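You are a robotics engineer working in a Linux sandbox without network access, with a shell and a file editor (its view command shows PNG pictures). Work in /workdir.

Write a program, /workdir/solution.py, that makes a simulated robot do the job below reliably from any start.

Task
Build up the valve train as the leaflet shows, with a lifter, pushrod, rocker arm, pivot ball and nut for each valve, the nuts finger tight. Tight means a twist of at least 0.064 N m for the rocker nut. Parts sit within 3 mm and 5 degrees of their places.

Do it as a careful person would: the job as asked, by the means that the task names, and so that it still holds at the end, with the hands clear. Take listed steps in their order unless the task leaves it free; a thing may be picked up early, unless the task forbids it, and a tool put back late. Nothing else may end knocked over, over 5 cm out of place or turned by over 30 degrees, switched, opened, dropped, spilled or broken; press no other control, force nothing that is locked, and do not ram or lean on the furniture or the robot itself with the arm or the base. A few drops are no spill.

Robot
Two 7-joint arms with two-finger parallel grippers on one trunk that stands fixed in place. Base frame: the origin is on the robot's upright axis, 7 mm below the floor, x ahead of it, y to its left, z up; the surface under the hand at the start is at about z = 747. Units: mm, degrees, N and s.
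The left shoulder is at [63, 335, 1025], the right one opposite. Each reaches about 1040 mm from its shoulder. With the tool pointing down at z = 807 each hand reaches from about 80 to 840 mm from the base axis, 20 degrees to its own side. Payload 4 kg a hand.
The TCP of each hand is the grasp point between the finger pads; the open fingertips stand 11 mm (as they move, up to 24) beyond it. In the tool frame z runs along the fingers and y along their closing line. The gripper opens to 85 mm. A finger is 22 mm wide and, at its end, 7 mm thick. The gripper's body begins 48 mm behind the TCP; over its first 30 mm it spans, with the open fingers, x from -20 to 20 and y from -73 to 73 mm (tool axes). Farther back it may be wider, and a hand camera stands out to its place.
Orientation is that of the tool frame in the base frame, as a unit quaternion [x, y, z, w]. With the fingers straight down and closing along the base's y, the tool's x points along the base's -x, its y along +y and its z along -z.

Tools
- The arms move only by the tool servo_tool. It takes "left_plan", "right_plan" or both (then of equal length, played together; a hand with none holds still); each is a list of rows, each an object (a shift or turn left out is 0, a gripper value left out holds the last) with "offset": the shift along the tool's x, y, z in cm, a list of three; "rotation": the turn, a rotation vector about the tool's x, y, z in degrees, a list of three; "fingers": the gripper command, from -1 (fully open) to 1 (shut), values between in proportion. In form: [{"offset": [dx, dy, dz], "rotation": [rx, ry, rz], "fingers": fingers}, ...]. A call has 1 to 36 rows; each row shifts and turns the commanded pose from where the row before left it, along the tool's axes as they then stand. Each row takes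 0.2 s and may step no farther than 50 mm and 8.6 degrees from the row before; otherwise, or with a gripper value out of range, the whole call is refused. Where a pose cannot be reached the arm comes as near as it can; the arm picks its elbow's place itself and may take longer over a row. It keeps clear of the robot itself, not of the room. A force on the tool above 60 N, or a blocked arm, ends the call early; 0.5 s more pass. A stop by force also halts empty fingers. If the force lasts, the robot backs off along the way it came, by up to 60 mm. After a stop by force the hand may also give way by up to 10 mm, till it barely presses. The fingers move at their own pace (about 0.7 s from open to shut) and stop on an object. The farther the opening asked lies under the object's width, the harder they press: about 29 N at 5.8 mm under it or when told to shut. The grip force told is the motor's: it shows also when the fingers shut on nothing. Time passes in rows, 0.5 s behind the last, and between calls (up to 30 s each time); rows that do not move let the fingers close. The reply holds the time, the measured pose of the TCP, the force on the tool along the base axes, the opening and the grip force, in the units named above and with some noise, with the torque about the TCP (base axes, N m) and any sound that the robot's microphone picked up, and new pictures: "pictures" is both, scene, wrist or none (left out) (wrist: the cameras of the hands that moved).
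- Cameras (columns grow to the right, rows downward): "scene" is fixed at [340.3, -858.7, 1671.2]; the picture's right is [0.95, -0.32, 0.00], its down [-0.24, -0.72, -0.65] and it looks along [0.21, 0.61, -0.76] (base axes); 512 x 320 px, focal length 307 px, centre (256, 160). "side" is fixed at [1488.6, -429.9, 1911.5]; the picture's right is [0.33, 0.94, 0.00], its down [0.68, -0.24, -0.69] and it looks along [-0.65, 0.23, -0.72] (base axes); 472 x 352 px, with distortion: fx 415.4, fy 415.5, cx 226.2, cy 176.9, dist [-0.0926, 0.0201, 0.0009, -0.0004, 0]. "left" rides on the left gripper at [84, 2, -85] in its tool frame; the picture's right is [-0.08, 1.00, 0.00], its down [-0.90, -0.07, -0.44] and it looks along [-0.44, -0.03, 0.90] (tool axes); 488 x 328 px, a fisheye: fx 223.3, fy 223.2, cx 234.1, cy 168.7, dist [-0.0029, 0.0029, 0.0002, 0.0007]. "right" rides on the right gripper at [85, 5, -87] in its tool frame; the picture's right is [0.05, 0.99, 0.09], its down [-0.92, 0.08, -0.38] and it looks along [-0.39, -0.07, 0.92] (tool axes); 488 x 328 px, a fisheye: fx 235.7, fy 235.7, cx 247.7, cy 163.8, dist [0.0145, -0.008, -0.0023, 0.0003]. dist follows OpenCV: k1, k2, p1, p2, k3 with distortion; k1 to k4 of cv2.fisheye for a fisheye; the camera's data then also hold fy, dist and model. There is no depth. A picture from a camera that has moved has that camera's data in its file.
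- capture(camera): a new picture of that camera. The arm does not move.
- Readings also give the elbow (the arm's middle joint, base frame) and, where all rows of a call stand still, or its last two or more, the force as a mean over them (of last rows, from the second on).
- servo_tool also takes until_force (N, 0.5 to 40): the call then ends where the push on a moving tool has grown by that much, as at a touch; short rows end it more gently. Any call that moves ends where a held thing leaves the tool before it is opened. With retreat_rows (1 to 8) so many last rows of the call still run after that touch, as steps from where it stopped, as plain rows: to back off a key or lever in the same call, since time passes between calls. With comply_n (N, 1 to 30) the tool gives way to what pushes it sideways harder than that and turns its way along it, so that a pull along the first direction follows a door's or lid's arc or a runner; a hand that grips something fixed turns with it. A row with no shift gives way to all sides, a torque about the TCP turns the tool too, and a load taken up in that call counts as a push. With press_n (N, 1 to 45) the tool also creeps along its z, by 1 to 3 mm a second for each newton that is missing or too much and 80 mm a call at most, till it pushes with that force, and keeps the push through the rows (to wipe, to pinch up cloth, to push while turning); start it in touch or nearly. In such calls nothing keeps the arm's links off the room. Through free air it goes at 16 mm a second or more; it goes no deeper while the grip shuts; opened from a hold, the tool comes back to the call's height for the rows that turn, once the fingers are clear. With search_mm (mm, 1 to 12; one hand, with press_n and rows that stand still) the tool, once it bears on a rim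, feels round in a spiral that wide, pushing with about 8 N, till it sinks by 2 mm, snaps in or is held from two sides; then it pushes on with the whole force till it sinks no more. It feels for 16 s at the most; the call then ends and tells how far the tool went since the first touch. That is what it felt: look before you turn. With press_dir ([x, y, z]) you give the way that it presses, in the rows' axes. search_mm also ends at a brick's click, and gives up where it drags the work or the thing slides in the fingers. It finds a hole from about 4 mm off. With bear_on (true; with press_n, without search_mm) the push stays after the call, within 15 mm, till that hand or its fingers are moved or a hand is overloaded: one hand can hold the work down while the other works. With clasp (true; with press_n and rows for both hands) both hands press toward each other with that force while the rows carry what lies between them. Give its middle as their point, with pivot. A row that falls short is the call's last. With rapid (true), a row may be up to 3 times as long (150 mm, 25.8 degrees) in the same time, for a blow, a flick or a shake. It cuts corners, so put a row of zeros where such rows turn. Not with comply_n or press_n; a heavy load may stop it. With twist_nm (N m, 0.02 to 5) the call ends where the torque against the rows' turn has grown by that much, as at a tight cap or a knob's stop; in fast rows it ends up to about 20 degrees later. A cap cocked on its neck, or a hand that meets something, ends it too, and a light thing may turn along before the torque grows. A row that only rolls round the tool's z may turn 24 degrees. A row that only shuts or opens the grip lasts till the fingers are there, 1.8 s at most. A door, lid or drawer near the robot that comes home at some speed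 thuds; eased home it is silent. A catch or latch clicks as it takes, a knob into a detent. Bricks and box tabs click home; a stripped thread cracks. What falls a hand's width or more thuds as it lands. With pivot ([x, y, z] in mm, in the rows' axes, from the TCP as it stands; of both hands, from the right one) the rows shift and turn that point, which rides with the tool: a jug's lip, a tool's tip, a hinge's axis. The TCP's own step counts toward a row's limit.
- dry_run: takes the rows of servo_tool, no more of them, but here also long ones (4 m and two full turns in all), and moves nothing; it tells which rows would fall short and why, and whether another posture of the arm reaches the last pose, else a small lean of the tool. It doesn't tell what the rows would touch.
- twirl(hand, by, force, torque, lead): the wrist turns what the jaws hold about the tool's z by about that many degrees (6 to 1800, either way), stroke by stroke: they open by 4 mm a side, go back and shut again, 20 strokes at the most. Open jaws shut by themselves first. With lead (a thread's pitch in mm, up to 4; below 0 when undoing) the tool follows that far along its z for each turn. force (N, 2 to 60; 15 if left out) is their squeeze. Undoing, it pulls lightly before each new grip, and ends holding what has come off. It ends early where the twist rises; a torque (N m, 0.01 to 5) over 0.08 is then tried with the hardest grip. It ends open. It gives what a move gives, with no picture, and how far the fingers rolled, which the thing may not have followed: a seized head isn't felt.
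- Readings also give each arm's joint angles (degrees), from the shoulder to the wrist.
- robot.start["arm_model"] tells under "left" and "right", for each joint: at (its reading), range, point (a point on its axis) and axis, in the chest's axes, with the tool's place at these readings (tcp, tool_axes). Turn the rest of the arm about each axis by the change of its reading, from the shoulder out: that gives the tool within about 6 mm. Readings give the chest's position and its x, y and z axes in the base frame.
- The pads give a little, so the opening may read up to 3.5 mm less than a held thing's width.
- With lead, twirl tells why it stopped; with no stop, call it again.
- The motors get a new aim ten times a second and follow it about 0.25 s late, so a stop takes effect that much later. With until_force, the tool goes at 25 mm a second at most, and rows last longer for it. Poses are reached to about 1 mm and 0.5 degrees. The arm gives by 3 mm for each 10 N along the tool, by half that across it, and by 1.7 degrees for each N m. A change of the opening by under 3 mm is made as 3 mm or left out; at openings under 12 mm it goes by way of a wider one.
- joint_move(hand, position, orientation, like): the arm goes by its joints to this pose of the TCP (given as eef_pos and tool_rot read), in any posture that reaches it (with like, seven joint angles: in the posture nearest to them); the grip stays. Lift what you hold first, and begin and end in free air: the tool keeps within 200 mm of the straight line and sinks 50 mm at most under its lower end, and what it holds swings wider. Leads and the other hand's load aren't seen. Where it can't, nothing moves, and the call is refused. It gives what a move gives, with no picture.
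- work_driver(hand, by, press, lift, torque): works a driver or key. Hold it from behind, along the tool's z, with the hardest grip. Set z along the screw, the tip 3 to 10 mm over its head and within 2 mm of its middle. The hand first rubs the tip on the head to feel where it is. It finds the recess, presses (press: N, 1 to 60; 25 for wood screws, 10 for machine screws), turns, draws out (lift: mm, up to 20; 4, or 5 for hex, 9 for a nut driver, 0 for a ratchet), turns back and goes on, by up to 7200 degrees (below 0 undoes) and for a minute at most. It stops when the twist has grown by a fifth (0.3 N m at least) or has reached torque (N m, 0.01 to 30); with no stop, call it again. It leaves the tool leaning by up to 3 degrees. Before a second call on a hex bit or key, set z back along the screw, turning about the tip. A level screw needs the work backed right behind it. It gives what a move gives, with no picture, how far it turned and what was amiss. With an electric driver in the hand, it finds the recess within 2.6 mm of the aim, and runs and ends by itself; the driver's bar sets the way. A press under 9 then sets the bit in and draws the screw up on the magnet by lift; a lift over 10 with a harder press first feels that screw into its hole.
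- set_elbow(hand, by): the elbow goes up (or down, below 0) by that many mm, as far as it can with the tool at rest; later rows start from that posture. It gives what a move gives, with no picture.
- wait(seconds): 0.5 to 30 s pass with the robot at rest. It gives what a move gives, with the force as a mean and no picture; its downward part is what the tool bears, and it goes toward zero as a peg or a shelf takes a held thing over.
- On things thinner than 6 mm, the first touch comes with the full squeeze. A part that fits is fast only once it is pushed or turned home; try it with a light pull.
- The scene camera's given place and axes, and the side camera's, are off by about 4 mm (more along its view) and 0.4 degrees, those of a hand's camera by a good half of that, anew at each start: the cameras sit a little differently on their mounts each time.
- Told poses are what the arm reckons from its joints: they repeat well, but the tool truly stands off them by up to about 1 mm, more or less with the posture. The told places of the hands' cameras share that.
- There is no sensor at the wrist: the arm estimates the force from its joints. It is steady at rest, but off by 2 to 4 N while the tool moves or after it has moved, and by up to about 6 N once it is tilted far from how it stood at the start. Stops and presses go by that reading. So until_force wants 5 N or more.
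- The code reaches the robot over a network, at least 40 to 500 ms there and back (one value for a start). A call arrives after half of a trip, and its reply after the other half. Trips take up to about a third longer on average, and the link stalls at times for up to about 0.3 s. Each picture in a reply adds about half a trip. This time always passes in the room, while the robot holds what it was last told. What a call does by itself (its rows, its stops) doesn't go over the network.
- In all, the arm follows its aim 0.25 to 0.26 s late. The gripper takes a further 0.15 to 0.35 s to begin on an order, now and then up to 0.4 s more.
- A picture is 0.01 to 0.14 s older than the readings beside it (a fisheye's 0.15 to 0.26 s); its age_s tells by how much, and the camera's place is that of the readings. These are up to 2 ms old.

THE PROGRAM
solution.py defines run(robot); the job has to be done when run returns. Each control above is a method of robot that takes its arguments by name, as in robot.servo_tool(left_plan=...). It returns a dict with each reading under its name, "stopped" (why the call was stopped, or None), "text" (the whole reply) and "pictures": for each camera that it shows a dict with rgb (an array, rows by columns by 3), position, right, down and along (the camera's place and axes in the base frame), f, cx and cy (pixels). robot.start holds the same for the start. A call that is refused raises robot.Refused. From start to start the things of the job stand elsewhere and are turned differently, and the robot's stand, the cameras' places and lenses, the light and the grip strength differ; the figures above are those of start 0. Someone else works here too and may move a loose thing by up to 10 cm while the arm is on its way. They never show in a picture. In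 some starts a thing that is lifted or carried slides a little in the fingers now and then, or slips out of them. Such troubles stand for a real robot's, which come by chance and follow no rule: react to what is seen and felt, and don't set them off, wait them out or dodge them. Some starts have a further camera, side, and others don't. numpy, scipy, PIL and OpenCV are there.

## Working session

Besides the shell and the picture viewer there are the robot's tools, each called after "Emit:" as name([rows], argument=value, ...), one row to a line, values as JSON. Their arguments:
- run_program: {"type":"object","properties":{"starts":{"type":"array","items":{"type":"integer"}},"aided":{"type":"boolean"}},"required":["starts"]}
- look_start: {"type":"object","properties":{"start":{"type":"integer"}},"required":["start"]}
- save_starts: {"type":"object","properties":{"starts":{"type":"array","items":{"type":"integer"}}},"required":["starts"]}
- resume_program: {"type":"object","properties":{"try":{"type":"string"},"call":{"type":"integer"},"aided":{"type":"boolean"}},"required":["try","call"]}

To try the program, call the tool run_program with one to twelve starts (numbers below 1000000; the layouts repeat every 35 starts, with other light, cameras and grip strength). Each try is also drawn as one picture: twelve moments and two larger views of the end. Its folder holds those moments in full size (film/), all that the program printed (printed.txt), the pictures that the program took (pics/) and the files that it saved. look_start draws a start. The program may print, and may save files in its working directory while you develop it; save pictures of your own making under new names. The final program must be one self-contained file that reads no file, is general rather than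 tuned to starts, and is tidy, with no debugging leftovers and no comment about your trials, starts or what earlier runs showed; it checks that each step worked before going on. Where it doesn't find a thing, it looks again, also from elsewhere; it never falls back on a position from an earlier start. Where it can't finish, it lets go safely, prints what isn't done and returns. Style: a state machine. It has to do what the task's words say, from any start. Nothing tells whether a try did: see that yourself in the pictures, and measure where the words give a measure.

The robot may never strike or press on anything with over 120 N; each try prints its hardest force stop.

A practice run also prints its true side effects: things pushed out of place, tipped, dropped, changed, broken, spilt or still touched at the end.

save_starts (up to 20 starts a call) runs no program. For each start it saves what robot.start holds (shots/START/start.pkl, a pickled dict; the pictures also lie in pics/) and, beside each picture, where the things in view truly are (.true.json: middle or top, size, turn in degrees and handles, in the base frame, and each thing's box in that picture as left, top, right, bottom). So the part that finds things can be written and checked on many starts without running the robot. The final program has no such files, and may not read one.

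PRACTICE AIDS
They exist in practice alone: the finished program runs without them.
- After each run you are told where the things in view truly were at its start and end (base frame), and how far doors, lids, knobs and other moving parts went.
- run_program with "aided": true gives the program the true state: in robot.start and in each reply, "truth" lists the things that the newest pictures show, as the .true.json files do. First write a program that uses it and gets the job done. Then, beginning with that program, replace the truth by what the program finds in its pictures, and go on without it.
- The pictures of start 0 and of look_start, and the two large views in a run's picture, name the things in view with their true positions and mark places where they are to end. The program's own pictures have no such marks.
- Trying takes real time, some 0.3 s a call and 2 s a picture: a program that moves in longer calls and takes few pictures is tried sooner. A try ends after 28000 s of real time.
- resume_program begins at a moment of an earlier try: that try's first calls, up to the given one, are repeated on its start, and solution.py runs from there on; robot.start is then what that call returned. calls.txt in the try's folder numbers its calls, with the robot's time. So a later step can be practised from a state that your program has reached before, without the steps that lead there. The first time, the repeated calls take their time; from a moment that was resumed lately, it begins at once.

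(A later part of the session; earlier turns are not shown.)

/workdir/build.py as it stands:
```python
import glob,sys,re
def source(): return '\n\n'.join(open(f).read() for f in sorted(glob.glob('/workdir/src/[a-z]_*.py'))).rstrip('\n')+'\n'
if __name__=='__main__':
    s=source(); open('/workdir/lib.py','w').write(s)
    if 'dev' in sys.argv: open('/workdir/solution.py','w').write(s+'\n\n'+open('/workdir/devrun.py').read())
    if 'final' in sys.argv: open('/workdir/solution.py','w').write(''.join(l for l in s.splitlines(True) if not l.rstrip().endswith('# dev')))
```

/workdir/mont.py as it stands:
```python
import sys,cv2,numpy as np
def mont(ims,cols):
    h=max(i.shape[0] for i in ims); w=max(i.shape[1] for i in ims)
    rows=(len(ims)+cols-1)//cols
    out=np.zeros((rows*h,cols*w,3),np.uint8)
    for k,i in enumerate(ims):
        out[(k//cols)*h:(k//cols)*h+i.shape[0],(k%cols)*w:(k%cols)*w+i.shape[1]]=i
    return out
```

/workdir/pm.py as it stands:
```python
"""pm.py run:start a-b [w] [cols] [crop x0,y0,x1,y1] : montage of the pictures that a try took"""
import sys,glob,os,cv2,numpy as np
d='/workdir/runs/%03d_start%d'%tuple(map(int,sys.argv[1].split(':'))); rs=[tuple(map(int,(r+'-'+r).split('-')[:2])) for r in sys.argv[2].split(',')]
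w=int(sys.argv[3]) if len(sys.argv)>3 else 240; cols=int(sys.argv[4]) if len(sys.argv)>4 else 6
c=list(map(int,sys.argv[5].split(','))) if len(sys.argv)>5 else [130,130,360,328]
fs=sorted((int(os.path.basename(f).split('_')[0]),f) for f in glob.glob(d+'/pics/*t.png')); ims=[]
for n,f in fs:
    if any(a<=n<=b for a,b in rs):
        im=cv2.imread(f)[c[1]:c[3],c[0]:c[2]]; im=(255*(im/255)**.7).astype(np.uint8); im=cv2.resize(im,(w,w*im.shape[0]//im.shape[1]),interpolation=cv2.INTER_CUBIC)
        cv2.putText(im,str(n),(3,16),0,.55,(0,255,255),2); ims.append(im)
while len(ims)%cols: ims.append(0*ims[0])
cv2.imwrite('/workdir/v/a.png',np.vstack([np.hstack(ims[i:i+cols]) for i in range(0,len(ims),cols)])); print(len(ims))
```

```bash
cd /workdir && cat src/j_steps.py
```

```text
# ---------------------------------------------------------------------------- single steps

TABLE_HEIGHT, THREAD_PITCH, FINGER_TIGHT = 740, 1.5, 0.11


def parked(bench, arm):
    side = np.sign(arm.shoulder[1])
    place = arm.shoulder + 420 * bearing(65 * side)
    return frame((*place[:2], bench.table_z + 400), bearing(65 * side - 90), -Z)


def tour(bench, arm, lap):
    """Pictures of this arm's half of the table; later laps look from nearer and from elsewhere."""
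    side = np.sign(arm.shoulder[1])
    ys = (0, 210, 420) if lap == 0 else (10 + 50 * (lap % 2), 190, 330, 470)
    front, back = (-170, 110) if lap == 0 else (-130 - 50 * (lap % 2), 70 + 70 * (lap % 2))
    stops = [((x, side * y, 0), 300 if lap else 410, -Z, -X) for x, row in ((front, ys), (back, ys[::-1])) for y in row]
    stops += [((0, 0, 170), 250, (0.5, -0.4 * side, -1), -side * Y), ((0, 0, 170), 250, (0.2, 0, -1), side * Y)]
    views = []
    for target, *how in stops:
        with contextlib.suppress(Trouble):
            views.append(bench.look_at(arm, apply(rigid(bench.engine), target), *how))
    return views


def measure_bench(bench, views):
    """Measures the engine, the cameras' mounts and the table from pictures taken with open fingers."""
    for mount in {view.mount for view in views}:
        mount.correct(spot_pads([view for view in views if view.mount is mount]))
    for view in views:
        mask_fingers(view, OPEN)
    engine = calibrate(views, bench.engine, (10, 8, 6, 4, 3, 2, 2, 1.5))
    note("engine", engine[:3, 3], "s%.3f" % scale_of(engine), agreement(views, ENGINE, engine))  # dev
    if agreement(views, ENGINE, engine) < 0.5:
        raise Trouble("the engine does not show clearly")
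    bench.engine, bench.table = engine, Table(views, engine)


def take_stock(bench, views, wanted):
    """Notes where the wanted parts lie, and other places worth a look, among them where parts lay before."""
    for view in views:
        view.screens = bench.table.screens
    found = find_parts(views, bench.table, wanted) if wanted else []
    earlier = [replace(part, score=0.6) for part in bench.loose if part.score > SURE]
    bench.loose, bench.hunches = [], []
    for kind, count in wanted.items():
        parts = bench.unfitted(of_kind(kind, found + earlier))
        bench.loose += parts[:count]
        bench.hunches += parts[count:count + 5]
    note("found", [(p.kind.name[:3], round(p.score, 2)) for p in found if p.score < 0.7], len(found))  # dev


def close_views(bench, arm, place):
    """Two near pictures of a place, from either side of the line to the engine."""
    local = apply(inverse(bench.engine), place)
    inward = unit((apply(bench.engine, np.clip(local, *np.transpose(BLOCK))) - place) * (1, 1, 0) + 1e-3 * X)
    aside = np.cross(Z, inward)
    aside *= np.sign(aside @ (place - arm.pose[:3, 3]))
    return [bench.look_at(arm, place, 185, 0.33 * (inward + way * aside) - Z) for way in (1, -1)]


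def ends_told_apart(bench, arm, part, views):
    """The lifter or pivot ball with its top at the right end; in doubt it is looked at from the ends that show."""
    top_shows, axis = cup_shows if part.kind is LIFTER else broad_face_shows, unit(part.pose[:3, 2])
    for end in 1, -1:
        if end * axis[2] > -0.3 and (abs(top_shows(views, part)) < 0.6 or abs(axis[2]) < 0.3):
            with contextlib.suppress(NoWay):
                views = [*views, bench.look_at(arm, part.centre, 175, -end * axis - 0.9 * Z)]
    note("ends", "%.2f" % top_shows(views, part), len(views), shot=(views[-1], part), shot2=(views[-2], part))  # dev
    if top_shows(views, part) > -0.05:
        return part
    return replace(settled(bench.table, firm_up(views, part.flipped)), score=part.score)


def search(bench, views, kind, place, radius, count=1):
    """The parts of a kind that near pictures show about a place."""
    cells = bench.table.cells(2.5)
    cells = cells[np.linalg.norm((cells - place)[:, :2], axis=1) < radius]
    fixed = find_in_fixtures(views, bench.table, cells, [kind])
    lying = find_lying([view.halved() for view in views], bench.table, cells, {kind: count}, fixed)
    lying = [polished(views, bench.table, part) for part in lying]
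    lying = [part for part in lying if not out_of_place(bench.table, part, 2)]
    return bench.unfitted(settled(bench.table, part) for part in fixed + lying)


def seen_again(view, part):
    """The part as one more picture shows it, shifted and turned on its ground."""
    offsets = box(np.arange(-5, 5.1, 0.7), np.arange(-5, 5.1, 0.7), (0,))
    scores = likeness([view], part.kind, part.pose, offsets) - 0.02 * np.linalg.norm(offsets, axis=1)
    near = Part(part.kind, shift(offsets[scores.argmax()]) @ part.pose)
    return refine([view], near, (2, 1.5), (1, 1, 0.01, 0.01, 0.01, 3))


def seen_in_hand(view, held, upset):
    """The held part, slid and swivelled between the pads if a picture clearly shows it so.

    A part is likeliest to sag; only one that may have been upset is sought far from how it was taken.
    """
    def swivelled(angle):
        return turn_about(17 * Z, angle * Y) @ held.pose

    play, travel = (1.0, 0) if held.kind is PUSHROD else (2.5, 7.2)
    slides = box(np.arange(-travel, travel + 0.1, 0.6), (0,), np.arange(-travel, travel + 0.1, 0.9))
    swivels = np.arange(-90, 90.1, play) if upset else np.arange(-15, 15.1, play / 2)
    moves = slides @ view.tool[:3, :3].T
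    scores = np.array([likeness([view], held.kind, view.tool @ swivelled(angle), moves) for angle in swivels])
    change = np.hypot(np.linalg.norm(moves * np.where(moves * Z < 0, 0.45, 1), axis=1), 0.8 * swivels[:, None] / play)
    doubt = 0.13 * np.minimum(change, change ** 2)
    i, j = np.unravel_index((scores - (0.5 * np.tanh(2 * doubt) if upset else doubt)).argmax(), scores.shape)
    note("in hand", slides[j, ::2], swivels[i], "%.2f" % scores[i, j])  # dev
    if scores[i, j] > 0.6:
        return Part(held.kind, shift(slides[j]) @ swivelled(swivels[i]), scores[i, j])
    if change[i, j] > 4 or scores[i, j] < 0.18 and (held.kind is NUT or not upset):
        raise Trouble(f"the {held.kind.name} does not show in the fingers as it was taken")
    return held


def engine_offset(bench, view, held=None):
    """How this one picture shows the engine shifted, which is the arm's own error in this posture."""
    def sights(values):
        return [(view, ENGINE, inverse(view.pose) @ shift(values) @ bench.engine)]

    view.screens = [(part.kind.shape, part.pose) for part in bench.fitted.values()]
    view.screens += [(held.kind.shape, view.tool @ held.pose)] if held else []
    offset = align(sights, np.zeros(3), (0.7, 0.7, 0.4), (3, 2, 2))
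    note("engine offset", offset)  # dev
    return shift(offset)


def grips_width(arm, width):
    return 0.85 * width - 3.5 < arm.gap < 1.16 * width + 1.5


def check_grip(arm, width):
    if not grips_width(arm, width):
        raise Trouble(f"the fingers stand {arm.gap:.0f} mm apart on a part {width:.0f} mm wide")


@contextlib.contextmanager
def retreating(arm, pose, gap):
    """Should the step go wrong, sets the fingers to this gap and draws the tool back to this pose."""
    try:
        yield
    except Trouble:
        with contextlib.suppress(Trouble):
            arm.open_to(gap)
            arm.move(pose, step=10)
        raise


def aim(bench, plan):
    """Goes over the planned part, and gives the plan as a last look corrects it."""
    arm, part = plan.arm, plan.part
    arm.open_to(plan.opening)
    bench.travel(arm, [plan.over()])
    view = bench.look(arm)
    seen = seen_again(view, part)
    note("hover", seen.centre - part.centre, "%.2f" % seen.score, shot=(view, seen))  # dev
    bench.fingerprints += list(fingertips(plan.tool, np.array(plan.opening)))
    if seen.score < DOUBTFUL:
        view.screens = [(shape, pose) for shape, pose in bench.solids() if pose is not part.pose]
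        if plan.push is not None or view.unscreened(part.core).mean() < 0.5:
            return plan
        raise Trouble(f"the {part.kind.name} is no longer where it was")
    steepness = 0 if part.bottom < part.centre[2] - 50 else unit(view.eye - part.centre)[2] ** 2
    slant = unit((view.eye - part.centre) * (1, 1, 0))
    moved = seen.centre - part.centre
    moved = shift(moved - (1 - steepness) * (moved @ slant) * slant)
    return replace(plan, part=Part(part.kind, moved @ part.pose), tool=moved @ plan.tool)


def reach_down(bench, plan):
    """Lowers the fingers to the planned pose, setting its height by touch if it is near the ground, and gives it."""
    arm, tool, drop, lower = plan.arm, plan.tool, bench.drop(plan.tool, plan.opening), 0.0
    arm.move(plan.over(0.8))
    blocked = arm.feel(plan.over(0.12), 5, 8)
    if drop < 3 and not blocked:
        arm.settle(shift(3 * Z) @ tool)
        if arm.feel(shift(-(drop + 4) * Z) @ tool):
            lower = tool[2, 3] - drop - arm.pose[2, 3]
    note("touch", "%.1f %.1f" % (drop, lower), blocked)  # dev
    if blocked or lower < -3:
        raise Trouble(f"the fingers met something above the {plan.part.kind.name}")
    tool = shift(-lower * Z) @ tool
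    arm.settle(tool)
    return tool


def take(bench, plan):
    """Goes down to the planned part and shuts the fingers on it."""
    arm = plan.arm
    with retreating(arm, plan.over(), plan.opening):
        tool = reach_down(bench, plan)
        arm.open_to(0)
        note("gap %.1f of %.1f" % (arm.gap, plan.width), arm.reading("contact_force"))  # dev
        check_grip(arm, plan.width)
    error = (inverse(arm.pose) @ tool)[:3, 3] * (1, 0, 1)
    arm.held = Part(plan.part.kind, shift(error) @ plan.held.pose)


def lift(bench, plan):
    """Lifts the part just taken off the ground or out of its sleeve."""
    arm, axis = plan.arm, plan.part.pose[:3, 2]
    if plan.part.kind is not PUSHROD:
        arm.move(shift(10 * Z) @ arm.pose, step=10)
    elif abs(axis[2]) > 0.8:
        arm.move(shift(42 * axis * np.sign(axis[2])) @ arm.pose, step=10)
    else:
        overhang = 2 * np.linalg.norm(arm.held.centre - 17 * Z)
        arm.move(arm.drawn_in(shift((30 + overhang) * Z) @ arm.pose), step=10)
        view = bench.look(arm)
        check_grip(arm, plan.width)
        arm.held = seen_in_hand(view, arm.held, True)
        note("lifted", shot=(view, Part(arm.held.kind, view.tool @ arm.held.pose)))  # dev


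def push_aside(bench, plan):
    """Sets the shut fingers behind the planned part and pushes it along the ground."""
    arm = plan.arm
    with retreating(arm, plan.over(), 0):
        tool = reach_down(bench, plan)
    arm.feel(shift(plan.push) @ tool, 4, 10)
    note("pushed", arm.pose[:3, 3] - tool[:3, 3])  # dev
    arm.move(shift(Z - 3 * unit(plan.push)) @ arm.pose, hover_over(arm.pose, 1, PUSH_RISE), step=10)


def low_stops(bench, arm, goal):
    """Tool poses just above the table and well within its edges from which to rise to a high goal, best first."""
    sink = Part(arm.held.kind, goal @ arm.held.pose).bottom - bench.table_z - 30
    offsets = np.vstack([polygon(0, 0, -sink, radius, 16) for radius in (60, 90, 130, 170)])
    poses = np.array([arm.pose, *(shift(offset) @ goal for offset in offsets)])
    before, after = (np.linalg.norm((poses - end)[:, :2, 3], axis=1) for end in (arm.pose, goal))
    costs = before + 1.5 * after + 2 * np.maximum(EDGE_MARGIN - bench.within_edges(poses @ arm.held.pose), 0)
    useful = (costs < costs[0] + 0.3 * after[0] - 40) & (before > 0) & (arm.strain(poses) < 0.9)
    for i in np.argsort(costs):
        if useful[i] and bench.clearance(arm, poses[i], arm.hand)[0] >= TRAVEL_MARGIN - 1:
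            yield poses[i]


def bring(bench, arm, valve, width, upset):
    """Brings the held part over its seat, and gives the tool's poses for putting it there."""
    stations = on_valve(bench.engine, valve, FITTINGS[arm.held.kind].stations)
    options = itertools.islice(seatings(bench, arm, arm.held, width, [valve], 1.0), 5)
    goals = [stations[0] @ spin @ inverse(arm.held.pose) for _, _, spin in options]
    for stop in itertools.islice(low_stops(bench, arm, goals[0]) if goals else (), 3):
        way = bench.route(arm, stop)
        if way and np.array(sum(way, []))[:, 2, 3].max() < goals[0][2, 3] + 20:
            bench.travel(arm, [stop])
            break
    stations = stations @ inverse(stations[0]) @ bench.travel(arm, goals) @ arm.held.pose
    view = bench.look(arm)
    check_grip(arm, width)
    arm.held = seen_in_hand(view, arm.held, upset)
    if arm.held.kind is BALL and broad_face_shows([view], Part(BALL, view.tool @ arm.held.pose)) < -0.35:
        arm.held = arm.held.flipped
    offset = engine_offset(bench, view, arm.held)
    note("over seat", shot=(view, Part(arm.held.kind, view.tool @ arm.held.pose), offset @ bench.engine))  # dev
    tools = offset @ stations @ inverse(arm.held.pose)
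    if np.linalg.norm(rotation_between(arm.pose, tools[0])) > 10:
        raise Trouble(f"the {arm.held.kind.name} has turned in the fingers")
    arm.settle(tools[0])
    return tools


def guided(arm):
    """Whether the held part meets its bore or stud on either side."""
    middle, plays = arm.pose, []
    for side in 5, -5:
        arm.feel(middle @ shift(side * Y), 1, 6)
        plays.append(arm.miss(middle))
        note("side", (inverse(middle) @ arm.pose)[:3, 3])  # dev
        arm.move(middle)
    return max(plays) < 3.5


def slip_on(arm, goal, beyond, leeway):
    """Lowers the held part into its bore or over its stud, feeling round if it bears too soon."""
    def height():
        return arm.pose[2, 3] - goal[2, 3]

    start = arm.pose
    arm.feel(goal, 1.5)
    note("lowered", arm.pose[:3, 3] - goal[:3, 3], arm.reading("contact_force"))  # dev
    went_straight = height() <= leeway
    for width in 3, 5:
        if height() > leeway:
            arm.follow([], rest=3, press_n=7, search_mm=width, press_dir=list(-arm.pose[2, :3]))
            note("searched", arm.pose[:3, 3] - goal[:3, 3], arm.reading("contact_force"), str(arm.link.readings["stopped"])[30:70])  # dev
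    if height() > leeway or np.linalg.norm((arm.pose - goal)[:2, 3]) > 7 or not (went_straight or guided(arm)):
        arm.move(shift((start - arm.pose)[2, 3] * Z) @ arm.pose, step=10)
        raise Trouble(f"the {arm.held.kind.name} does not go down into its place")
    if height() > beyond + 3:
        arm.feel(shift(-height() * Z) @ arm.pose, 1.5, 8)


def stand_in_cup(arm, above, upright, leaning):
    """Feels the pushrod's foot into the lifter's cup and leans the rod into its guide."""
    for aside in 0, 7, -7, 14, -14:
        error = shift(aside * bearing(heading(above[:3, 1]) + 90))
        if aside:
            arm.move(shift((above - arm.pose)[2, 3] * Z) @ arm.pose, error @ above, step=8)
        touched = arm.feel(error @ shift(-10 * Z) @ upright, 1.5)
        height = arm.pose[2, 3] - upright[2, 3]
        note("foot", touched, arm.pose[:3, 3] - upright[:3, 3], arm.reading("contact_force"))  # dev
        if touched and (-2.5 if aside else -5) < height < 5:
            arm.move(shift(Z) @ arm.pose, shift(height * Z) @ leaning, step=4)
            return
    raise Trouble("the pushrod's foot missed the lifter's cup")


def back_off(bench, arm):
    """Draws the hand up or back, whichever leaves more room."""
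    ways = [arm.drawn_in(pose) for pose in (shift(30 * Z) @ arm.pose, arm.pose @ shift(0, 0, -30))]
    rooms = [bench.clearance(arm, glide(arm.pose, way, 8)[1:], hand_balls(round(arm.gap))).min() for way in ways]
    arm.move(ways[np.minimum(rooms, 3).argmax()], step=10)


def let_go(arm, width):
    """Opens the fingers; gives the part as it was last held."""
    part = Part(arm.held.kind, arm.pose @ arm.held.pose, SURE)
    arm.open_to(width + 10)
    arm.held = None
    return part


def fit(bench, arm, valve, width, upset):
    """Puts the held part in its place, and gives it as it was last held."""
    kind = arm.held.kind
    tools = bring(bench, arm, valve, width, upset)
    with retreating(arm, tools[0], 0):
        if kind is PUSHROD:
            stand_in_cup(arm, *tools)
        else:
            beyond, leeway = {LIFTER: (0, 19), ROCKER: (3, 11), BALL: (0, 5), NUT: (4, 7.5)}[kind]
            slip_on(arm, shift(-beyond * Z) @ tools[1], beyond, leeway)
    if kind is NUT:
        arm.settle(shift(1.5 * Z) @ arm.pose)  # The opening fingers must not drag the rocker arm.
    return let_go(arm, width)


def seated(bench, kind, valve):
    """A part as it sits once it has been put on."""
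    ways = FITTINGS[kind]
    return Part(kind, on_valve(bench.engine, valve, ways.stations[-1] if kind is NUT else ways.seat), SURE)


def seat_views(bench, arm, part):
    """Slanting pictures of a part on the engine, each taken only when it is asked for."""
    for side in 0.3, -0.3:
        with contextlib.suppress(Trouble):
            yield bench.look_at(arm, part.centre, 200, rigid(bench.engine)[:3, :3] @ (0.6, side, -1))


def seen_in_place(view, part):
    """Whether the picture shows the part just where it should be."""
    turns = spins(24)[:4] if part.kind is NUT else spins(1)
    fits = [refine([view], Part(part.kind, part.pose @ spin), (3, 2), (1, 1, 1, 1, 1, 3)) for spin in turns]
    seen = best_first(fits)[0]
    note("seated", "%.2f" % seen.score, seen.centre - part.centre, rotation_between(part.pose, seen.pose), shot=(view, part))  # dev
    right_way_up = part.kind is not LIFTER or cup_shows([view], seen) > 0.05
    return right_way_up and seen.score > 0.42 and np.linalg.norm(seen.centre - part.centre) < 4


def free_spots(bench, arm, taker):
    """Tool poses that set the held part down on bare table within easy reach of the taker, best first."""
    spots_ = bench.table.cells(30, 70)
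    around = np.vstack([polygon(0, 0, 22, 25, 6), polygon(0, 0, 22, 55, 12), polygon(0, 0, 90, 90, 16)])
    room = bench.room((spots_[:, None] + around).reshape(-1, 3), np.full(len(spots_) * len(around), 20.0))
    spots_ = spots_[(room.reshape(len(spots_), -1).min(1) > 0) & (spots_[:, 2] < bench.table_z + 1)]
    tool = resting_turn(arm.held)[0]
    lying = Part(arm.held.kind, tool @ arm.held.pose)
    fingers = hand_balls(round(arm.gap + 10))
    lowest = min(lying.bottom, (apply(tool, fingers[:, :3])[:, 2] - fingers[:, 3]).min())
    turns = spins(12) @ shift(*-lying.centre[:2], 6 - lowest) @ tool
    tools = np.array([shift(spot) @ turns for spot in spots_]).reshape(-1, 4, 4)
    probes = np.array([turn(180 * Y) @ turn(35 * bearing(way)) for way in range(0, 360, 90)])
    awkward = [np.minimum(*(taker.strain(shift(spot + 30 * Z) @ probes @ spin) for spin in spins(2))).mean()
               for spot in spots_]
    strain = arm.strain(tools)
    costs = np.linalg.norm(tools[:, :3, 3] - arm.pose[:3, 3], axis=1) + 400 * np.repeat(awkward, 12) + 100 * strain
    costs += 0.5 * np.abs(arm.postures(tools)[2] - arm.joints).max(1)
    for i in np.argsort(costs):
        if strain[i] < 0.9 and bench.clearance(arm, tools[i], fingers)[0] > 5:
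            yield tools[i]


def set_down(bench, arm, taker):
    """Lays the held part on the table, as nearly the right way up as the hand allows."""
    above = bench.travel(arm, free_spots(bench, arm, taker))
    arm.feel(shift(-16 * Z) @ above)
    arm.move(shift(0.7 * Z) @ arm.pose)
    return let_go(arm, arm.gap + 4)


def nut_grips(arm, nut):
    """Tool poses for turning the nut, each with its cost, best first; the wrist has half a turn ahead of it."""
    grip = frame(nut.centre + 3 * Z, nut.pose[:3, 0], -Z) @ spins(6)
    hinge = bearing(heading(nut.centre - arm.shoulder) - 90)
    leans = np.repeat(np.arange(9), len(grip))
    grips = np.concatenate([turn_about(grip[0, :3, 3], lean * hinge) @ grip for lean in range(9)]) @ shift(-17 * Z)
    strain, rolls = arm.strain(grips @ shift(-20 * Z)), np.abs(arm.postures(grips)[2][:, 6] + 80)
    costs = 20 * strain + 4 * leans + 0.1 * rolls
    return [(costs[i], grips[i]) for i in np.argsort(costs) if strain[i] < 1.05 and rolls[i] < 45]


def tap_stud(bench, arm, grip):
    """Sets the shut fingers on the tip of the stud under this tool pose, which levels a pivot ball caught there."""
    arm.open_to(0)
    above = bench.travel(arm, [grip @ shift(-25 * Z)])
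    arm.settle(grip @ shift(-18 * Z))
    arm.feel(grip @ shift(5 * Z), 1.5, 8)
    note("tapped", arm.pose[:3, 3] - grip[:3, 3], arm.reading("contact_force"))  # dev
    arm.move(above, step=10)


def run_down(bench, arm, grip):
    """Turns a nut down its stud from this tool pose, and tells whether it came finger tight."""
    scale = scale_of(bench.engine)
    arm.open_to(30 * scale)
    bench.travel(arm, [grip @ shift(-22 * Z)])
    grip = engine_offset(bench, arm.look()) @ grip
    above = grip @ shift(-20 * Z)
    arm.settle(above)
    with retreating(arm, above, 30 * scale):
        if arm.feel(grip, 4, 8):
            raise Trouble("the fingers met something on their way round the nut")
        arm.settle(grip)
        for _ in range(6):
            reply = arm.link.call("twirl", hand=arm.side, by=720, lead=THREAD_PITCH * scale, torque=FINGER_TIGHT)
            note("twirl", reply["fingers rolled"], arm.pose[:3, 3] - grip[:3, 3], arm.joints.round(), reply["stopped"])  # dev
            if reply["stopped"]:
                break
    arm.move(shift((above - arm.pose)[:3, 3]) @ arm.pose, step=10)
    return "torque asked for" in str(reply["stopped"])


def feel_top(arm, seat):
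    """How far the shut fingers feel the top of a nut above where it is when the nut is on this seat."""
    def proud():
        return apply(arm.pose, tip_reach(0) * Z)[2] - apply(seat, NUT.shape.high)[2]

    arm.open_to(0)
    above = arm.pose
    arm.feel(above @ shift((proud() + 7) * Z))
    height = proud()
    note("nut top", "%.1f" % height)  # dev
    arm.move(above, step=10)
    return height


def skew(view, rocker, nut):
    """How far a picture shows a rocker arm turned under its nut."""
    view.screens = [(nut.kind.shape, nut.pose)]
    offsets = box(np.arange(-2.1, 2.2, 0.7), np.arange(-2.1, 2.2, 0.7), (0,))
    angles = np.arange(-12, 13)
    scores = [likeness([view], ROCKER, rocker.pose @ turn(angle * Z), offsets).max() for angle in angles]
    note("skew", angles[np.argmax(scores)], "%.2f" % max(scores), shot=(view, rocker))  # dev
    return angles[np.argmax(scores)]


def pinch_square(bench, arm, rocker):
    """Squares a rocker arm by shutting the fingers on its sides."""
    opening = 40 * scale_of(bench.engine)
    pitches = np.array([turn(angle * Y) @ spin for angle in (0, 10, -10, 20, -20) for spin in spins(2)])
    tools = frame(apply(rocker.pose, 10 * X + 2 * Z), rocker.pose[:3, 1], -Z) @ pitches @ shift(-tip_reach(26) * Z)
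    hovers = tools @ shift(-40 * Z)
    arm.open_to(opening)
    above = bench.travel(arm, hovers[np.maximum(arm.strain(tools), arm.strain(hovers)) < 0.95])
    arm.settle(above)
    with retreating(arm, above, opening):
        if arm.feel(above @ shift(40 * Z), 4, 8):
            raise Trouble("the fingers met something on their way round the rocker arm")
    arm.open_to(0)
    arm.open_to(opening)
    arm.move(above, step=10)
```

```bash
cd /workdir && cat src/k_job.py
```

```text
# ---------------------------------------------------------------------------- the job


class State(enum.Enum):
    LOCATE = enum.auto()
    SURVEY = enum.auto()
    RECOUNT = enum.auto()
    CHOOSE = enum.auto()
    INSPECT = enum.auto()
    PUSH = enum.auto()
    PICK = enum.auto()
    SET_DOWN = enum.auto()
    FIT = enum.auto()
    VERIFY = enum.auto()
    TAP = enum.auto()
    REGRIP = enum.auto()
    TIGHTEN = enum.auto()
    SQUARE = enum.auto()
    RECOVER = enum.auto()
    FINISH = enum.auto()


class Job:
    """The state machine: each state is a method that gives the next state."""

    MOST_LAPS, MOST_FIT_TRIES, MOST_SQUARINGS, MOST_SETBACKS = 6, 4, 3, 12

    def __init__(self, robot):
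        self.state = State.LOCATE
        self.link = Link(robot)
        self.arms = [Arm(self.link, side) for side in ("right", "left")]
        self.bench = self.target = self.plan = None
        self.views = [View(robot.start["pictures"]["scene"], Mount()), *(arm.first_view for arm in self.arms)]
        self.laps = self.setbacks = self.fit_tries = self.squarings = 0
        self.slack_nuts, self.unchecked_rockers = set(), set(range(len(VALVE_YS)))

    def run(self):
        while self.state is not State.FINISH:
            try:
                note(self.state.name, job=self)  # dev
                self.state = getattr(self, self.state.name.lower())()
            except (Trouble, ValueError, IndexError) as trouble:
                print(f"{self.state.name}: {trouble}")
                note("trouble", "" if isinstance(trouble, Trouble) else traceback.format_exc())  # dev
                self.setbacks += 1
                if isinstance(trouble, NoWay):
                    self.bench.cramped = True
                self.state = State.RECOVER if self.setbacks <= self.MOST_SETBACKS + 3 else State.FINISH
        note(self.state.name, job=self)  # dev
        self.finish()

    def open_valves(self, kind):
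        return [valve for valve in range(len(VALVE_YS)) if (kind, valve) not in self.bench.fitted]

    def wanted(self):
        return {kind: len(self.open_valves(kind)) for kind in KINDS if self.open_valves(kind)}

    def record(self, kind, valve, part):
        """Notes that this part, or none, sits in a valve's seat for its kind."""
        self.bench.fitted.pop((kind, valve), None)
        self.slack_nuts.discard(valve if kind is NUT else None)
        if part:
            self.bench.fitted[kind, valve] = part
            if kind is NUT:
                self.slack_nuts.add(valve)

    def employ(self, arm):
        """Parks the other arm, so that only one is ever over the table."""
        if arm is not self.arm:
            self.bench.travel(self.arm, [parked(self.bench, self.arm)])
            self.arm = arm
        return arm

    def plan_for(self, part):
        """The best way to go on with a part: straight to its seat unless that is very awkward, else by shifting it."""
        def best(planner, **more):
            plans = [plan for arm in self.arms if (plan := planner(self.bench, arm, part, **more))]
            return min(plans, key=lambda plan: plan.cost + 8 * (plan.arm is not self.arm), default=None)

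        direct = best(direct_plan, valves=self.open_valves(part.kind))
        if direct and direct.cost < SHIFTING_COST:
            return direct
        shifting = best(shifting_plan)
        if direct and not (shifting and shifting.cost + SHIFTING_COST < direct.cost):
            return direct
        return shifting or best(pushing_plan)

    def reach_for(self, nut):
        """The arm that best reaches a nut on its stud from above, and the tool's pose for turning it."""
        grips = [(cost + 10 * (arm is not self.arm), arm, grip)
                 for arm in self.arms for cost, grip in nut_grips(arm, nut)]
        if not grips:
            raise Trouble("no hand can reach the stud from above")
        _, arm, grip = min(grips, key=lambda choice: choice[0])
        note("lean %.0f" % angle_between(grip[:3, 2], -Z), arm.side)  # dev
        return self.employ(arm), grip

    def locate(self):
        """Finds the engine roughly in the pictures at hand."""
        self.bench = Bench(spot_engine(self.views, TABLE_HEIGHT)[0])
        for arm in self.arms:
            arm.swing(parked(self.bench, arm))
        return State.SURVEY

    def survey(self):
        """Looks over the whole table for the engine, the trays and the parts still wanted."""
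        bench = self.bench
        views = [view for arm in self.arms for view in tour(bench, self.employ(arm), self.laps)]
        self.laps += 1
        if bench.table is None:
            self.views = self.views[:3] + views[self.laps % 3::3]
            views += [arm.first_view for arm in self.arms]
            measure_bench(bench, views)
        elif len(trays := find_trays(views, bench.engine)) >= len(bench.table.trays):
            bench.table.trays = trays
        take_stock(bench, views, self.wanted())
        return State.RECOUNT if self.setbacks and self.plan else State.CHOOSE

    def recount(self):
        """Looks at the row of seats being filled: a lost part may have dropped into one, or upset another."""
        kind = self.plan.part.kind
        for valve in self.open_valves(NUT) if kind is NUT else range(len(VALVE_YS)):
            part = seated(self.bench, kind, valve)
            arm = self.employ(min(self.arms, key=lambda arm: np.linalg.norm(arm.shoulder - self.bench.engine[:3, 3])))
            there = any(seen_in_place(view, part) for view in seat_views(self.bench, arm, part))
            self.record(kind, valve, part if there else None)
        return State.CHOOSE

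    def choose(self):
        """Picks what comes next, in the leaflet's order."""
        if self.setbacks > self.MOST_SETBACKS:
            return State.FINISH
        if self.slack_nuts:
            return State.TIGHTEN
        if not self.wanted():
            return State.SQUARE if self.unchecked_rockers and self.squarings < self.MOST_SQUARINGS else State.FINISH
        parts = of_kind(next(iter(self.wanted())), self.bench.loose + self.bench.hunches)
        if not parts:
            return State.SURVEY if self.laps < self.MOST_LAPS else State.FINISH
        self.target = max(parts, key=lambda part: (min(part.score, SURE), part is self.target, abs(part.centre[1])))
        return State.INSPECT

    def inspect(self):
        """Measures the chosen part from near by, and plans how to take it."""
        bench, guess = self.bench, self.target
        plan = self.plan_for(guess) if guess in bench.loose and guess.score > LIKELY else None
        arm = plan.arm if plan else min(self.arms, key=lambda arm: np.linalg.norm(arm.shoulder - guess.centre))
        try:
            views = close_views(bench, self.employ(arm), guess.centre)
        except NoWay:
            if guess in bench.loose:
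                raise
            return State.CHOOSE
        finally:
            (bench.loose if guess in bench.loose else bench.hunches).remove(guess)
        found = search(bench, views, guess.kind, guess.centre, 20)
        if found and np.linalg.norm(found[0].centre - guess.centre) > 8:
            found = search(bench, views, guess.kind, found[0].centre, 25)
        note("inspect", guess.kind.name, guess.centre, "%.2f" % guess.score, [(p.centre - guess.centre, round(p.score, 2)) for p in found[:2]],  # dev
             shot=(views[0], (found or [guess])[0]), shot2=(views[1], (found or [guess])[0]))  # dev
        if not found or found[0].score < min(0.6, 0.68 - 0.04 * self.laps):
            known = len(bench.loose)
            found = search(bench, views, guess.kind, guess.centre, 130, 3)
            bench.loose = sift(bench.loose + [part for part in found if part.score > SURE])
            note("wide", [(p.centre, round(p.score, 2)) for p in found])  # dev
            self.setbacks += len(bench.loose) > known
            vanished = guess.score >= SURE and len(bench.loose) <= known
            return State.SURVEY if vanished and not self.laps else State.CHOOSE
        self.target = ends_told_apart(bench, arm, found[0], views) if guess.kind in (LIFTER, BALL) else found[0]
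        bench.loose = [part for part in bench.loose if not part.overlaps(self.target)] + [self.target]
        plan = self.plan_for(self.target)
        if plan is None:
            self.target.score = min(guess.score, SURE) - 0.1
            raise NoWay(f"no way to take the {guess.kind.name}")
        note("plan", describe(plan))  # dev
        self.plan = plan
        return State.PICK if plan.push is None else State.PUSH

    def push(self):
        """Pushes a part out of a place that leaves the fingers no room."""
        self.employ(self.plan.arm)
        push_aside(self.bench, aim(self.bench, self.plan))
        self.target.pose = shift(self.plan.push) @ self.target.pose
        self.setbacks += 1
        return State.CHOOSE

    def pick(self):
        self.employ(self.plan.arm)
        take(self.bench, aim(self.bench, self.plan))
        self.bench.loose.remove(self.target)
        self.fit_tries = 0
        lift(self.bench, self.plan)
        inject(self)  # dev
        return State.SET_DOWN if self.plan.valve is None else State.FIT

    def set_down(self):
        """Lays the held part where it can be taken afresh."""
        kind = self.arm.held.kind
        seats = [seated(self.bench, kind, valve).centre for valve in self.open_valves(kind)]
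        taker = min(self.arms, key=lambda arm: np.linalg.norm(seats - arm.shoulder, axis=1).min())
        self.target = set_down(self.bench, self.arm, taker)
        self.bench.loose.append(self.target)
        back_off(self.bench, self.arm)
        self.setbacks += 1
        return State.CHOOSE

    def fit(self):
        self.fit_tries += 1
        part = fit(self.bench, self.arm, self.plan.valve, self.plan.width, upset=self.fit_tries > 1)
        self.plan = replace(self.plan, part=part, tool=self.arm.pose, opening=round(self.arm.gap))
        self.target = seated(self.bench, part.kind, self.plan.valve)
        if part.kind is NUT:
            self.target.pose = self.target.pose @ turn(heading((inverse(self.target.pose) @ part.pose)[:3, 0]) * Z)
        self.record(part.kind, self.plan.valve, self.target)
        return State.VERIFY

    def verify(self):
        """Looks whether the part just put on sits right; a nut that stays doubtful is judged by tightening it."""
        part = self.target
        with contextlib.suppress(Trouble):
            back_off(self.bench, self.arm)
        views = []
        for view in itertools.chain([self.bench.look(self.arm)], seat_views(self.bench, self.arm, part)):
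            if seen_in_place(view, part):
                return self.progress()
            views.append(view)
        if part.kind is LIFTER and cup_shows(views, part) < 0:
            self.plan.part = self.plan.part.flipped
        print(f"VERIFY: the {part.kind.name} does not show in its place")
        self.setbacks += 1
        if part.kind is BALL:
            return State.TAP
        return State.CHOOSE if part.kind is NUT and self.fit_tries > 1 else State.REGRIP

    def tap(self):
        """Taps a pivot ball that has not dropped down its stud, and looks again."""
        with contextlib.suppress(Trouble):
            tap_stud(self.bench, *self.reach_for(seated(self.bench, NUT, self.plan.valve)))
        self.arm.open_to(OPEN / 2)
        if any(seen_in_place(view, self.target) for view in seat_views(self.bench, self.arm, self.target)):
            return self.progress()
        return State.REGRIP

    def regrip(self):
        """Takes a part that has not gone home again where it was let go."""
        plan, stations = self.plan, FITTINGS[self.target.kind].stations
        try:
            self.employ(plan.arm).open_to(plan.opening)
            self.bench.travel(self.arm, [plan.over()])
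            take(self.bench, plan)
        except Trouble as trouble:
            print(f"REGRIP: {trouble}")
            return State.SURVEY
        finally:
            self.record(self.target.kind, plan.valve, None)
        self.arm.move(shift((stations[0] - stations[-1])[2, 3] * Z) @ self.arm.pose, step=4)
        return self.next_with_held()

    def tighten(self):
        """Turns a nut finger tight, and feels whether it has gone all the way down."""
        valve = min(self.slack_nuts)
        nut, seat = self.bench.fitted[NUT, valve], on_valve(self.bench.engine, valve, FITTINGS[NUT].seat)
        arm, grip = self.reach_for(nut)
        tight = run_down(self.bench, arm, grip)
        proud = feel_top(arm, seat)
        nut.pose = shift(max(proud, 0) * Z) @ seat
        if proud < -5:
            self.record(NUT, valve, None)
            raise Trouble("there is no nut on the stud")
        if proud > 3 or not tight:
            raise Trouble("the nut is not down and tight")
        self.slack_nuts.remove(valve)
        return self.progress()

    def square(self):
        """Looks whether the rocker arms still lie square; a skewed one is pinched straight and its nut tried again."""
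        self.squarings += 1
        for valve in sorted(self.unchecked_rockers, reverse=self.arm.side == "left"):
            rocker, nut = self.bench.fitted[ROCKER, valve], self.bench.fitted[NUT, valve]
            arm, _ = self.reach_for(nut)
            if any(abs(skew(view, rocker, nut)) <= 3 for view in seat_views(self.bench, arm, rocker)):
                self.unchecked_rockers.remove(valve)
            else:
                print(f"SQUARE: the rocker arm of valve {valve + 1} does not show square")
                pinch_square(self.bench, arm, rocker)
                self.slack_nuts.add(valve)
        return State.CHOOSE

    def progress(self):
        self.laps, self.setbacks, self.bench.cramped = 0, 0, False
        return State.CHOOSE

    def next_with_held(self):
        """Whether to try once more to fit the held part, or to lay it down."""
        arm, plan = self.arm, self.plan
        if plan.valve is None or self.fit_tries >= self.MOST_FIT_TRIES or self.setbacks > self.MOST_SETBACKS:
            return State.SET_DOWN
        return State.FIT if any(seatings(self.bench, arm, arm.held, plan.width, [plan.valve], 1.0)) else State.SET_DOWN

    def recover(self):
        """Gets clear after a step went wrong; if the held part is gone, the whole table is looked over again."""
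        arm, lost = self.arm, False
        if arm.held:
            arm.open_to(0)
            if lost := not grips_width(arm, self.plan.width):
                let_go(arm, max(arm.gap, self.plan.width))
        with contextlib.suppress(Trouble):
            back_off(self.bench, arm)
        if self.bench.table is None:
            return State.LOCATE if self.laps < self.MOST_LAPS else State.FINISH
        if arm.held:
            return self.next_with_held()
        return State.SURVEY if lost or self.setbacks % 4 == 0 else State.CHOOSE

    def finish(self):
        """Lets go of what is held, clears the hands and tells what is left undone."""
        arm = self.arm
        with contextlib.suppress(Trouble):
            if arm.held:
                arm.feel(shift((self.bench.table_z - arm.pose[2, 3]) * Z) @ arm.pose, 4, 8)
                let_go(arm, arm.gap)
                back_off(self.bench, arm)
        with contextlib.suppress(Trouble):
            self.bench.travel(arm, [parked(self.bench, arm)])
        for kind, count in self.wanted().items():
            print(f"Not done: {count} x {kind.name} not put on")
        for valve in self.slack_nuts:
            print(f"Not done: the nut of valve {valve + 1} is not tight")
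        if self.unchecked_rockers:
            print(f"Not done: {len(self.unchecked_rockers)} x rocker arm not seen square under a tight nut")
        if not (self.wanted() or self.slack_nuts or self.unchecked_rockers):
            print("Done: every part is in its place, and every nut is down and finger tight")


def run(robot):
    Job(robot).run()
```

```bash
cd /workdir && cat dv.py | head -120; python pm.py 50:143 0-90 300 6 2>&1 | tail -3; cat runs/050_start143/pics/011_right.json; head -c 1500 runs/050_start143/calls.txt
```

```text
"""dev helpers"""
import pickle,glob,json,time,sys,os
import build; open('/workdir/lib.py','w').write(build.source()+open('/workdir/devrun.py').read())
from lib import *
import lib
from mont import mont
np.set_printoptions(precision=2,suppress=True,linewidth=190)
def start(i): return pickle.load(open(f'/workdir/shots/{i}/start.pkl','rb'))
def draw(view,items,s=2,g=.7,centre=None,half=None,size=None):
    im=view.rgb[...,::-1]; o=np.zeros(2)
    im=im*(0.6+0.4*view.clear[...,None]).astype(np.float32)
    if centre is not None:
        c=np.round(view.project(np.array(centre,float))); o=c-half; s=size/(2*half)
        im=cv2.warpAffine(im,np.array([[1,0,-o[0]],[0,1,-o[1]]]),(2*half,2*half))
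    im=cv2.resize(im,None,fx=s,fy=s,interpolation=cv2.INTER_CUBIC); im=(255*(np.clip(im,0,255)/255.)**g).astype(np.uint8).copy()
    for k,it in enumerate(items):
        shape,pose=it[:2]; col=it[2] if len(it)>2 else (0,255,0)
        p=shape.outline(apply(inverse(pose),view.pose[:3,3]))[0] if hasattr(shape,'outline') else shape
        for uv in view.project(apply(pose,p)):
            q=(uv-o+.5)*s-.5
            if np.abs(q).max()<1e4: cv2.circle(im,(int(round(q[0])),int(round(q[1]))),1,col,-1)
    return im
def label(im,t): cv2.putText(im,str(t),(3,14),0,.45,(0,0,0),3); cv2.putText(im,str(t),(3,14),0,.45,(0,255,255),1); return im
def truth(i):
    seen={}
    for f in glob.glob(f'/workdir/shots/{i}/pics/*.true.json'):
        d=json.load(open(f)); d=d if isinstance(d,list) else d.get('things',d)
        for t in d: seen[(t['name'],tuple(t['centre']))]=t
    return list(seen.values())
import devlog
def tool_pose(d,h):
    T=shift(d[h+'_eef_pos']);T[:3,:3]=Rotation.from_quat(d[h+'_tool_rot']).as_matrix();return T
def load_views(path,n=None):
    L=devlog.read(path+'/log.pkl'); M={h:Mount() for h in('left','right')}; V=[]; last={}
    for i,(name,a,r,_) in enumerate(L):
        last.update(r)
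        for h,p in r.get('pictures',{}).items():
            if h in M and (n is None or len(V)<n):
                v=View(p,M[h],tool_pose(last,h)); v.side=h; v.call=i; v.gap=last[h+'_finger_gap']
                if i==0: M[h].correct(spot_pads([v]))
                mask_fingers(v,round(v.gap)); V.append(v)
    return L,M,V
SURV={int(p.split('start')[1]):p for p in sorted(glob.glob('/workdir/runs/01[2-5]_start*'))}
def survey(i):
    """calibrated survey views and engine"""
    f=f'/workdir/cache/s{i}.pkl'
    if not os.path.exists(f):
        L,M,V=load_views(SURV[i],18)
        E,sc=spot_engine(V[:2]+[View(L[0][2]['pictures']['scene'],Mount())],740)
        for h in M: M[h].correct(spot_pads([v for v in V if v.side==h]))
        for v in V: v.clear=v.lit.copy(); mask_fingers(v,85)
        E=calibrate(V,E,(10,8,6,4,3,2,2,1.5))
        pickle.dump((E,{h:M[h].error for h in M}),open(f,'wb'))
    E,err=pickle.load(open(f,'rb')); L,M,V=load_views(SURV[i],18)
    for h in M: M[h].correct(err[h])
    for v in V: v.clear=v.lit.copy(); mask_fingers(v,85)
    return V,E
def scene(i):
    V,E=survey(i); tb=Table(V,E)
    for v in V: v.screens=tb.screens
    return V,tb
def nearest_truth(T,p):
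    c=[t for t in T if p.kind.name in t['name']]
    if not c: return None,99
    t=min(c,key=lambda t:np.linalg.norm(p.centre-t['centre'])); return t,np.linalg.norm(p.centre-t['centre'])
def crop(V,p,size=128,k=0,mm=None,over=True,g=.8):
    vs=best_views(V,p.core+5*Z,k+1) or V; v=vs[-1]; mm=mm or p.kind.shape.high.max()*1.2+14
    return draw(v,[(p.kind.shape,p.pose)]*over,centre=p.centre,half=int(mm*230/np.linalg.norm(v.eye-p.centre)),size=size,g=g)
class FakeRobot:
    def __init__(s,d): s.start=d
def bench_of(i):
    V,tb=scene(i); b=Bench(tb.engine); b.table=tb
    P=[settled(tb,Part(KINDS[k],p,s)) for k,p,s in pickle.load(open(f'/workdir/cache/p{i}.pkl','rb'))]
    b.loose=[p for k in KINDS for p in [q for q in P if q.kind is k][:4] if p.score>.48]
    link=Link(FakeRobot(start(i))); return V,b,[Arm(link,s) for s in('left','right')]
def rp(x): return glob.glob('/workdir/runs/%03d_start%d'%tuple(map(int,x.split(':'))))[0]
def view_of(r):
    m=Mount(); m.correct(r['err']); m.wood=r['wood']; v=View(dict(r['pic'],rgb=cv2.imdecode(r['pic']['rgb'],1)),m,r['tool']); v.clear=cv2.imdecode(r['clear'],0); return v
24
{"position": [267.1, 270.5, 1133.5], "right": [0.4915, -0.8661, -0.0916], "down": [-0.8188, -0.4953, 0.2902], "along": [-0.2967, -0.0676, -0.9525], "f": 218.9, "cx": 250.0, "cy": 170.4, "fy": 218.8, "dist": [-0.0039, 0.0053, 0.0005, -0.0013], "model": "fisheye", "age_s": 0.208}1 10.4 s joint_move
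2 14.8 s joint_move
3 19.1 s joint_move
4 23.1 s joint_move
5 25.4 s joint_move
6 27.8 s joint_move
7 28.5 s servo_tool
8 29.5 s servo_tool
9 32.5 s joint_move
10 33.2 s servo_tool
11 34.2 s servo_tool
12 37.9 s joint_move
13 38.6 s servo_tool
14 39.6 s servo_tool
15 42.2 s joint_move
16 43.0 s servo_tool
17 44.0 s servo_tool
18 45.7 s joint_move
19 46.5 s servo_tool
20 47.4 s servo_tool
21 50.2 s joint_move
22 51.0 s servo_tool
23 52.0 s servo_tool
24 60.9 s joint_move
25 61.6 s servo_tool
26 62.6 s servo_tool
27 68.3 s joint_move
28 69.1 s servo_tool
29 70.0 s servo_tool
30 72.3 s joint_move
31 74.5 s joint_move
32 78.0 s joint_move
33 78.8 s servo_tool
34 82.7 s joint_move
35 86.8 s joint_move
36 87.6 s servo_tool
37 88.5 s servo_tool
38 95.1 s joint_move
39 101.5 s joint_move
40 102.3 s servo_tool
41 103.2 s servo_tool
42 105.2 s joint_move
43 106.0 s servo_tool
44 106.9 s servo_tool
45 109.7 s joint_move
46 110.5 s servo_tool
47 111.4 s servo_tool
48 113.6 s joint_move
49 114.3 s servo_tool
50 115.3 s servo_tool
51 118.7 s joint_move
52 119.5 s servo_tool
53 120.4 s servo_tool
54 127.5 s joint_move
55 128.3 s servo_tool
56 129.2 s servo_tool
57 136.3 s joint_move
58 143.2 s joint_move
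59 144.0 s servo_tool
60 145.0 s servo_tool
61 147.1 s servo_tool
62 161.7 s joint_move
63 162.6 s servo_tool
64 166.7 s joint_move
65 169.0 s joint_move
66 171.5 s joint_move
67 172.2 s servo_tool
68 173.2 s servo_tool
69 175.4 s joint_move
70 176.2 s servo_tool
71 177.
```

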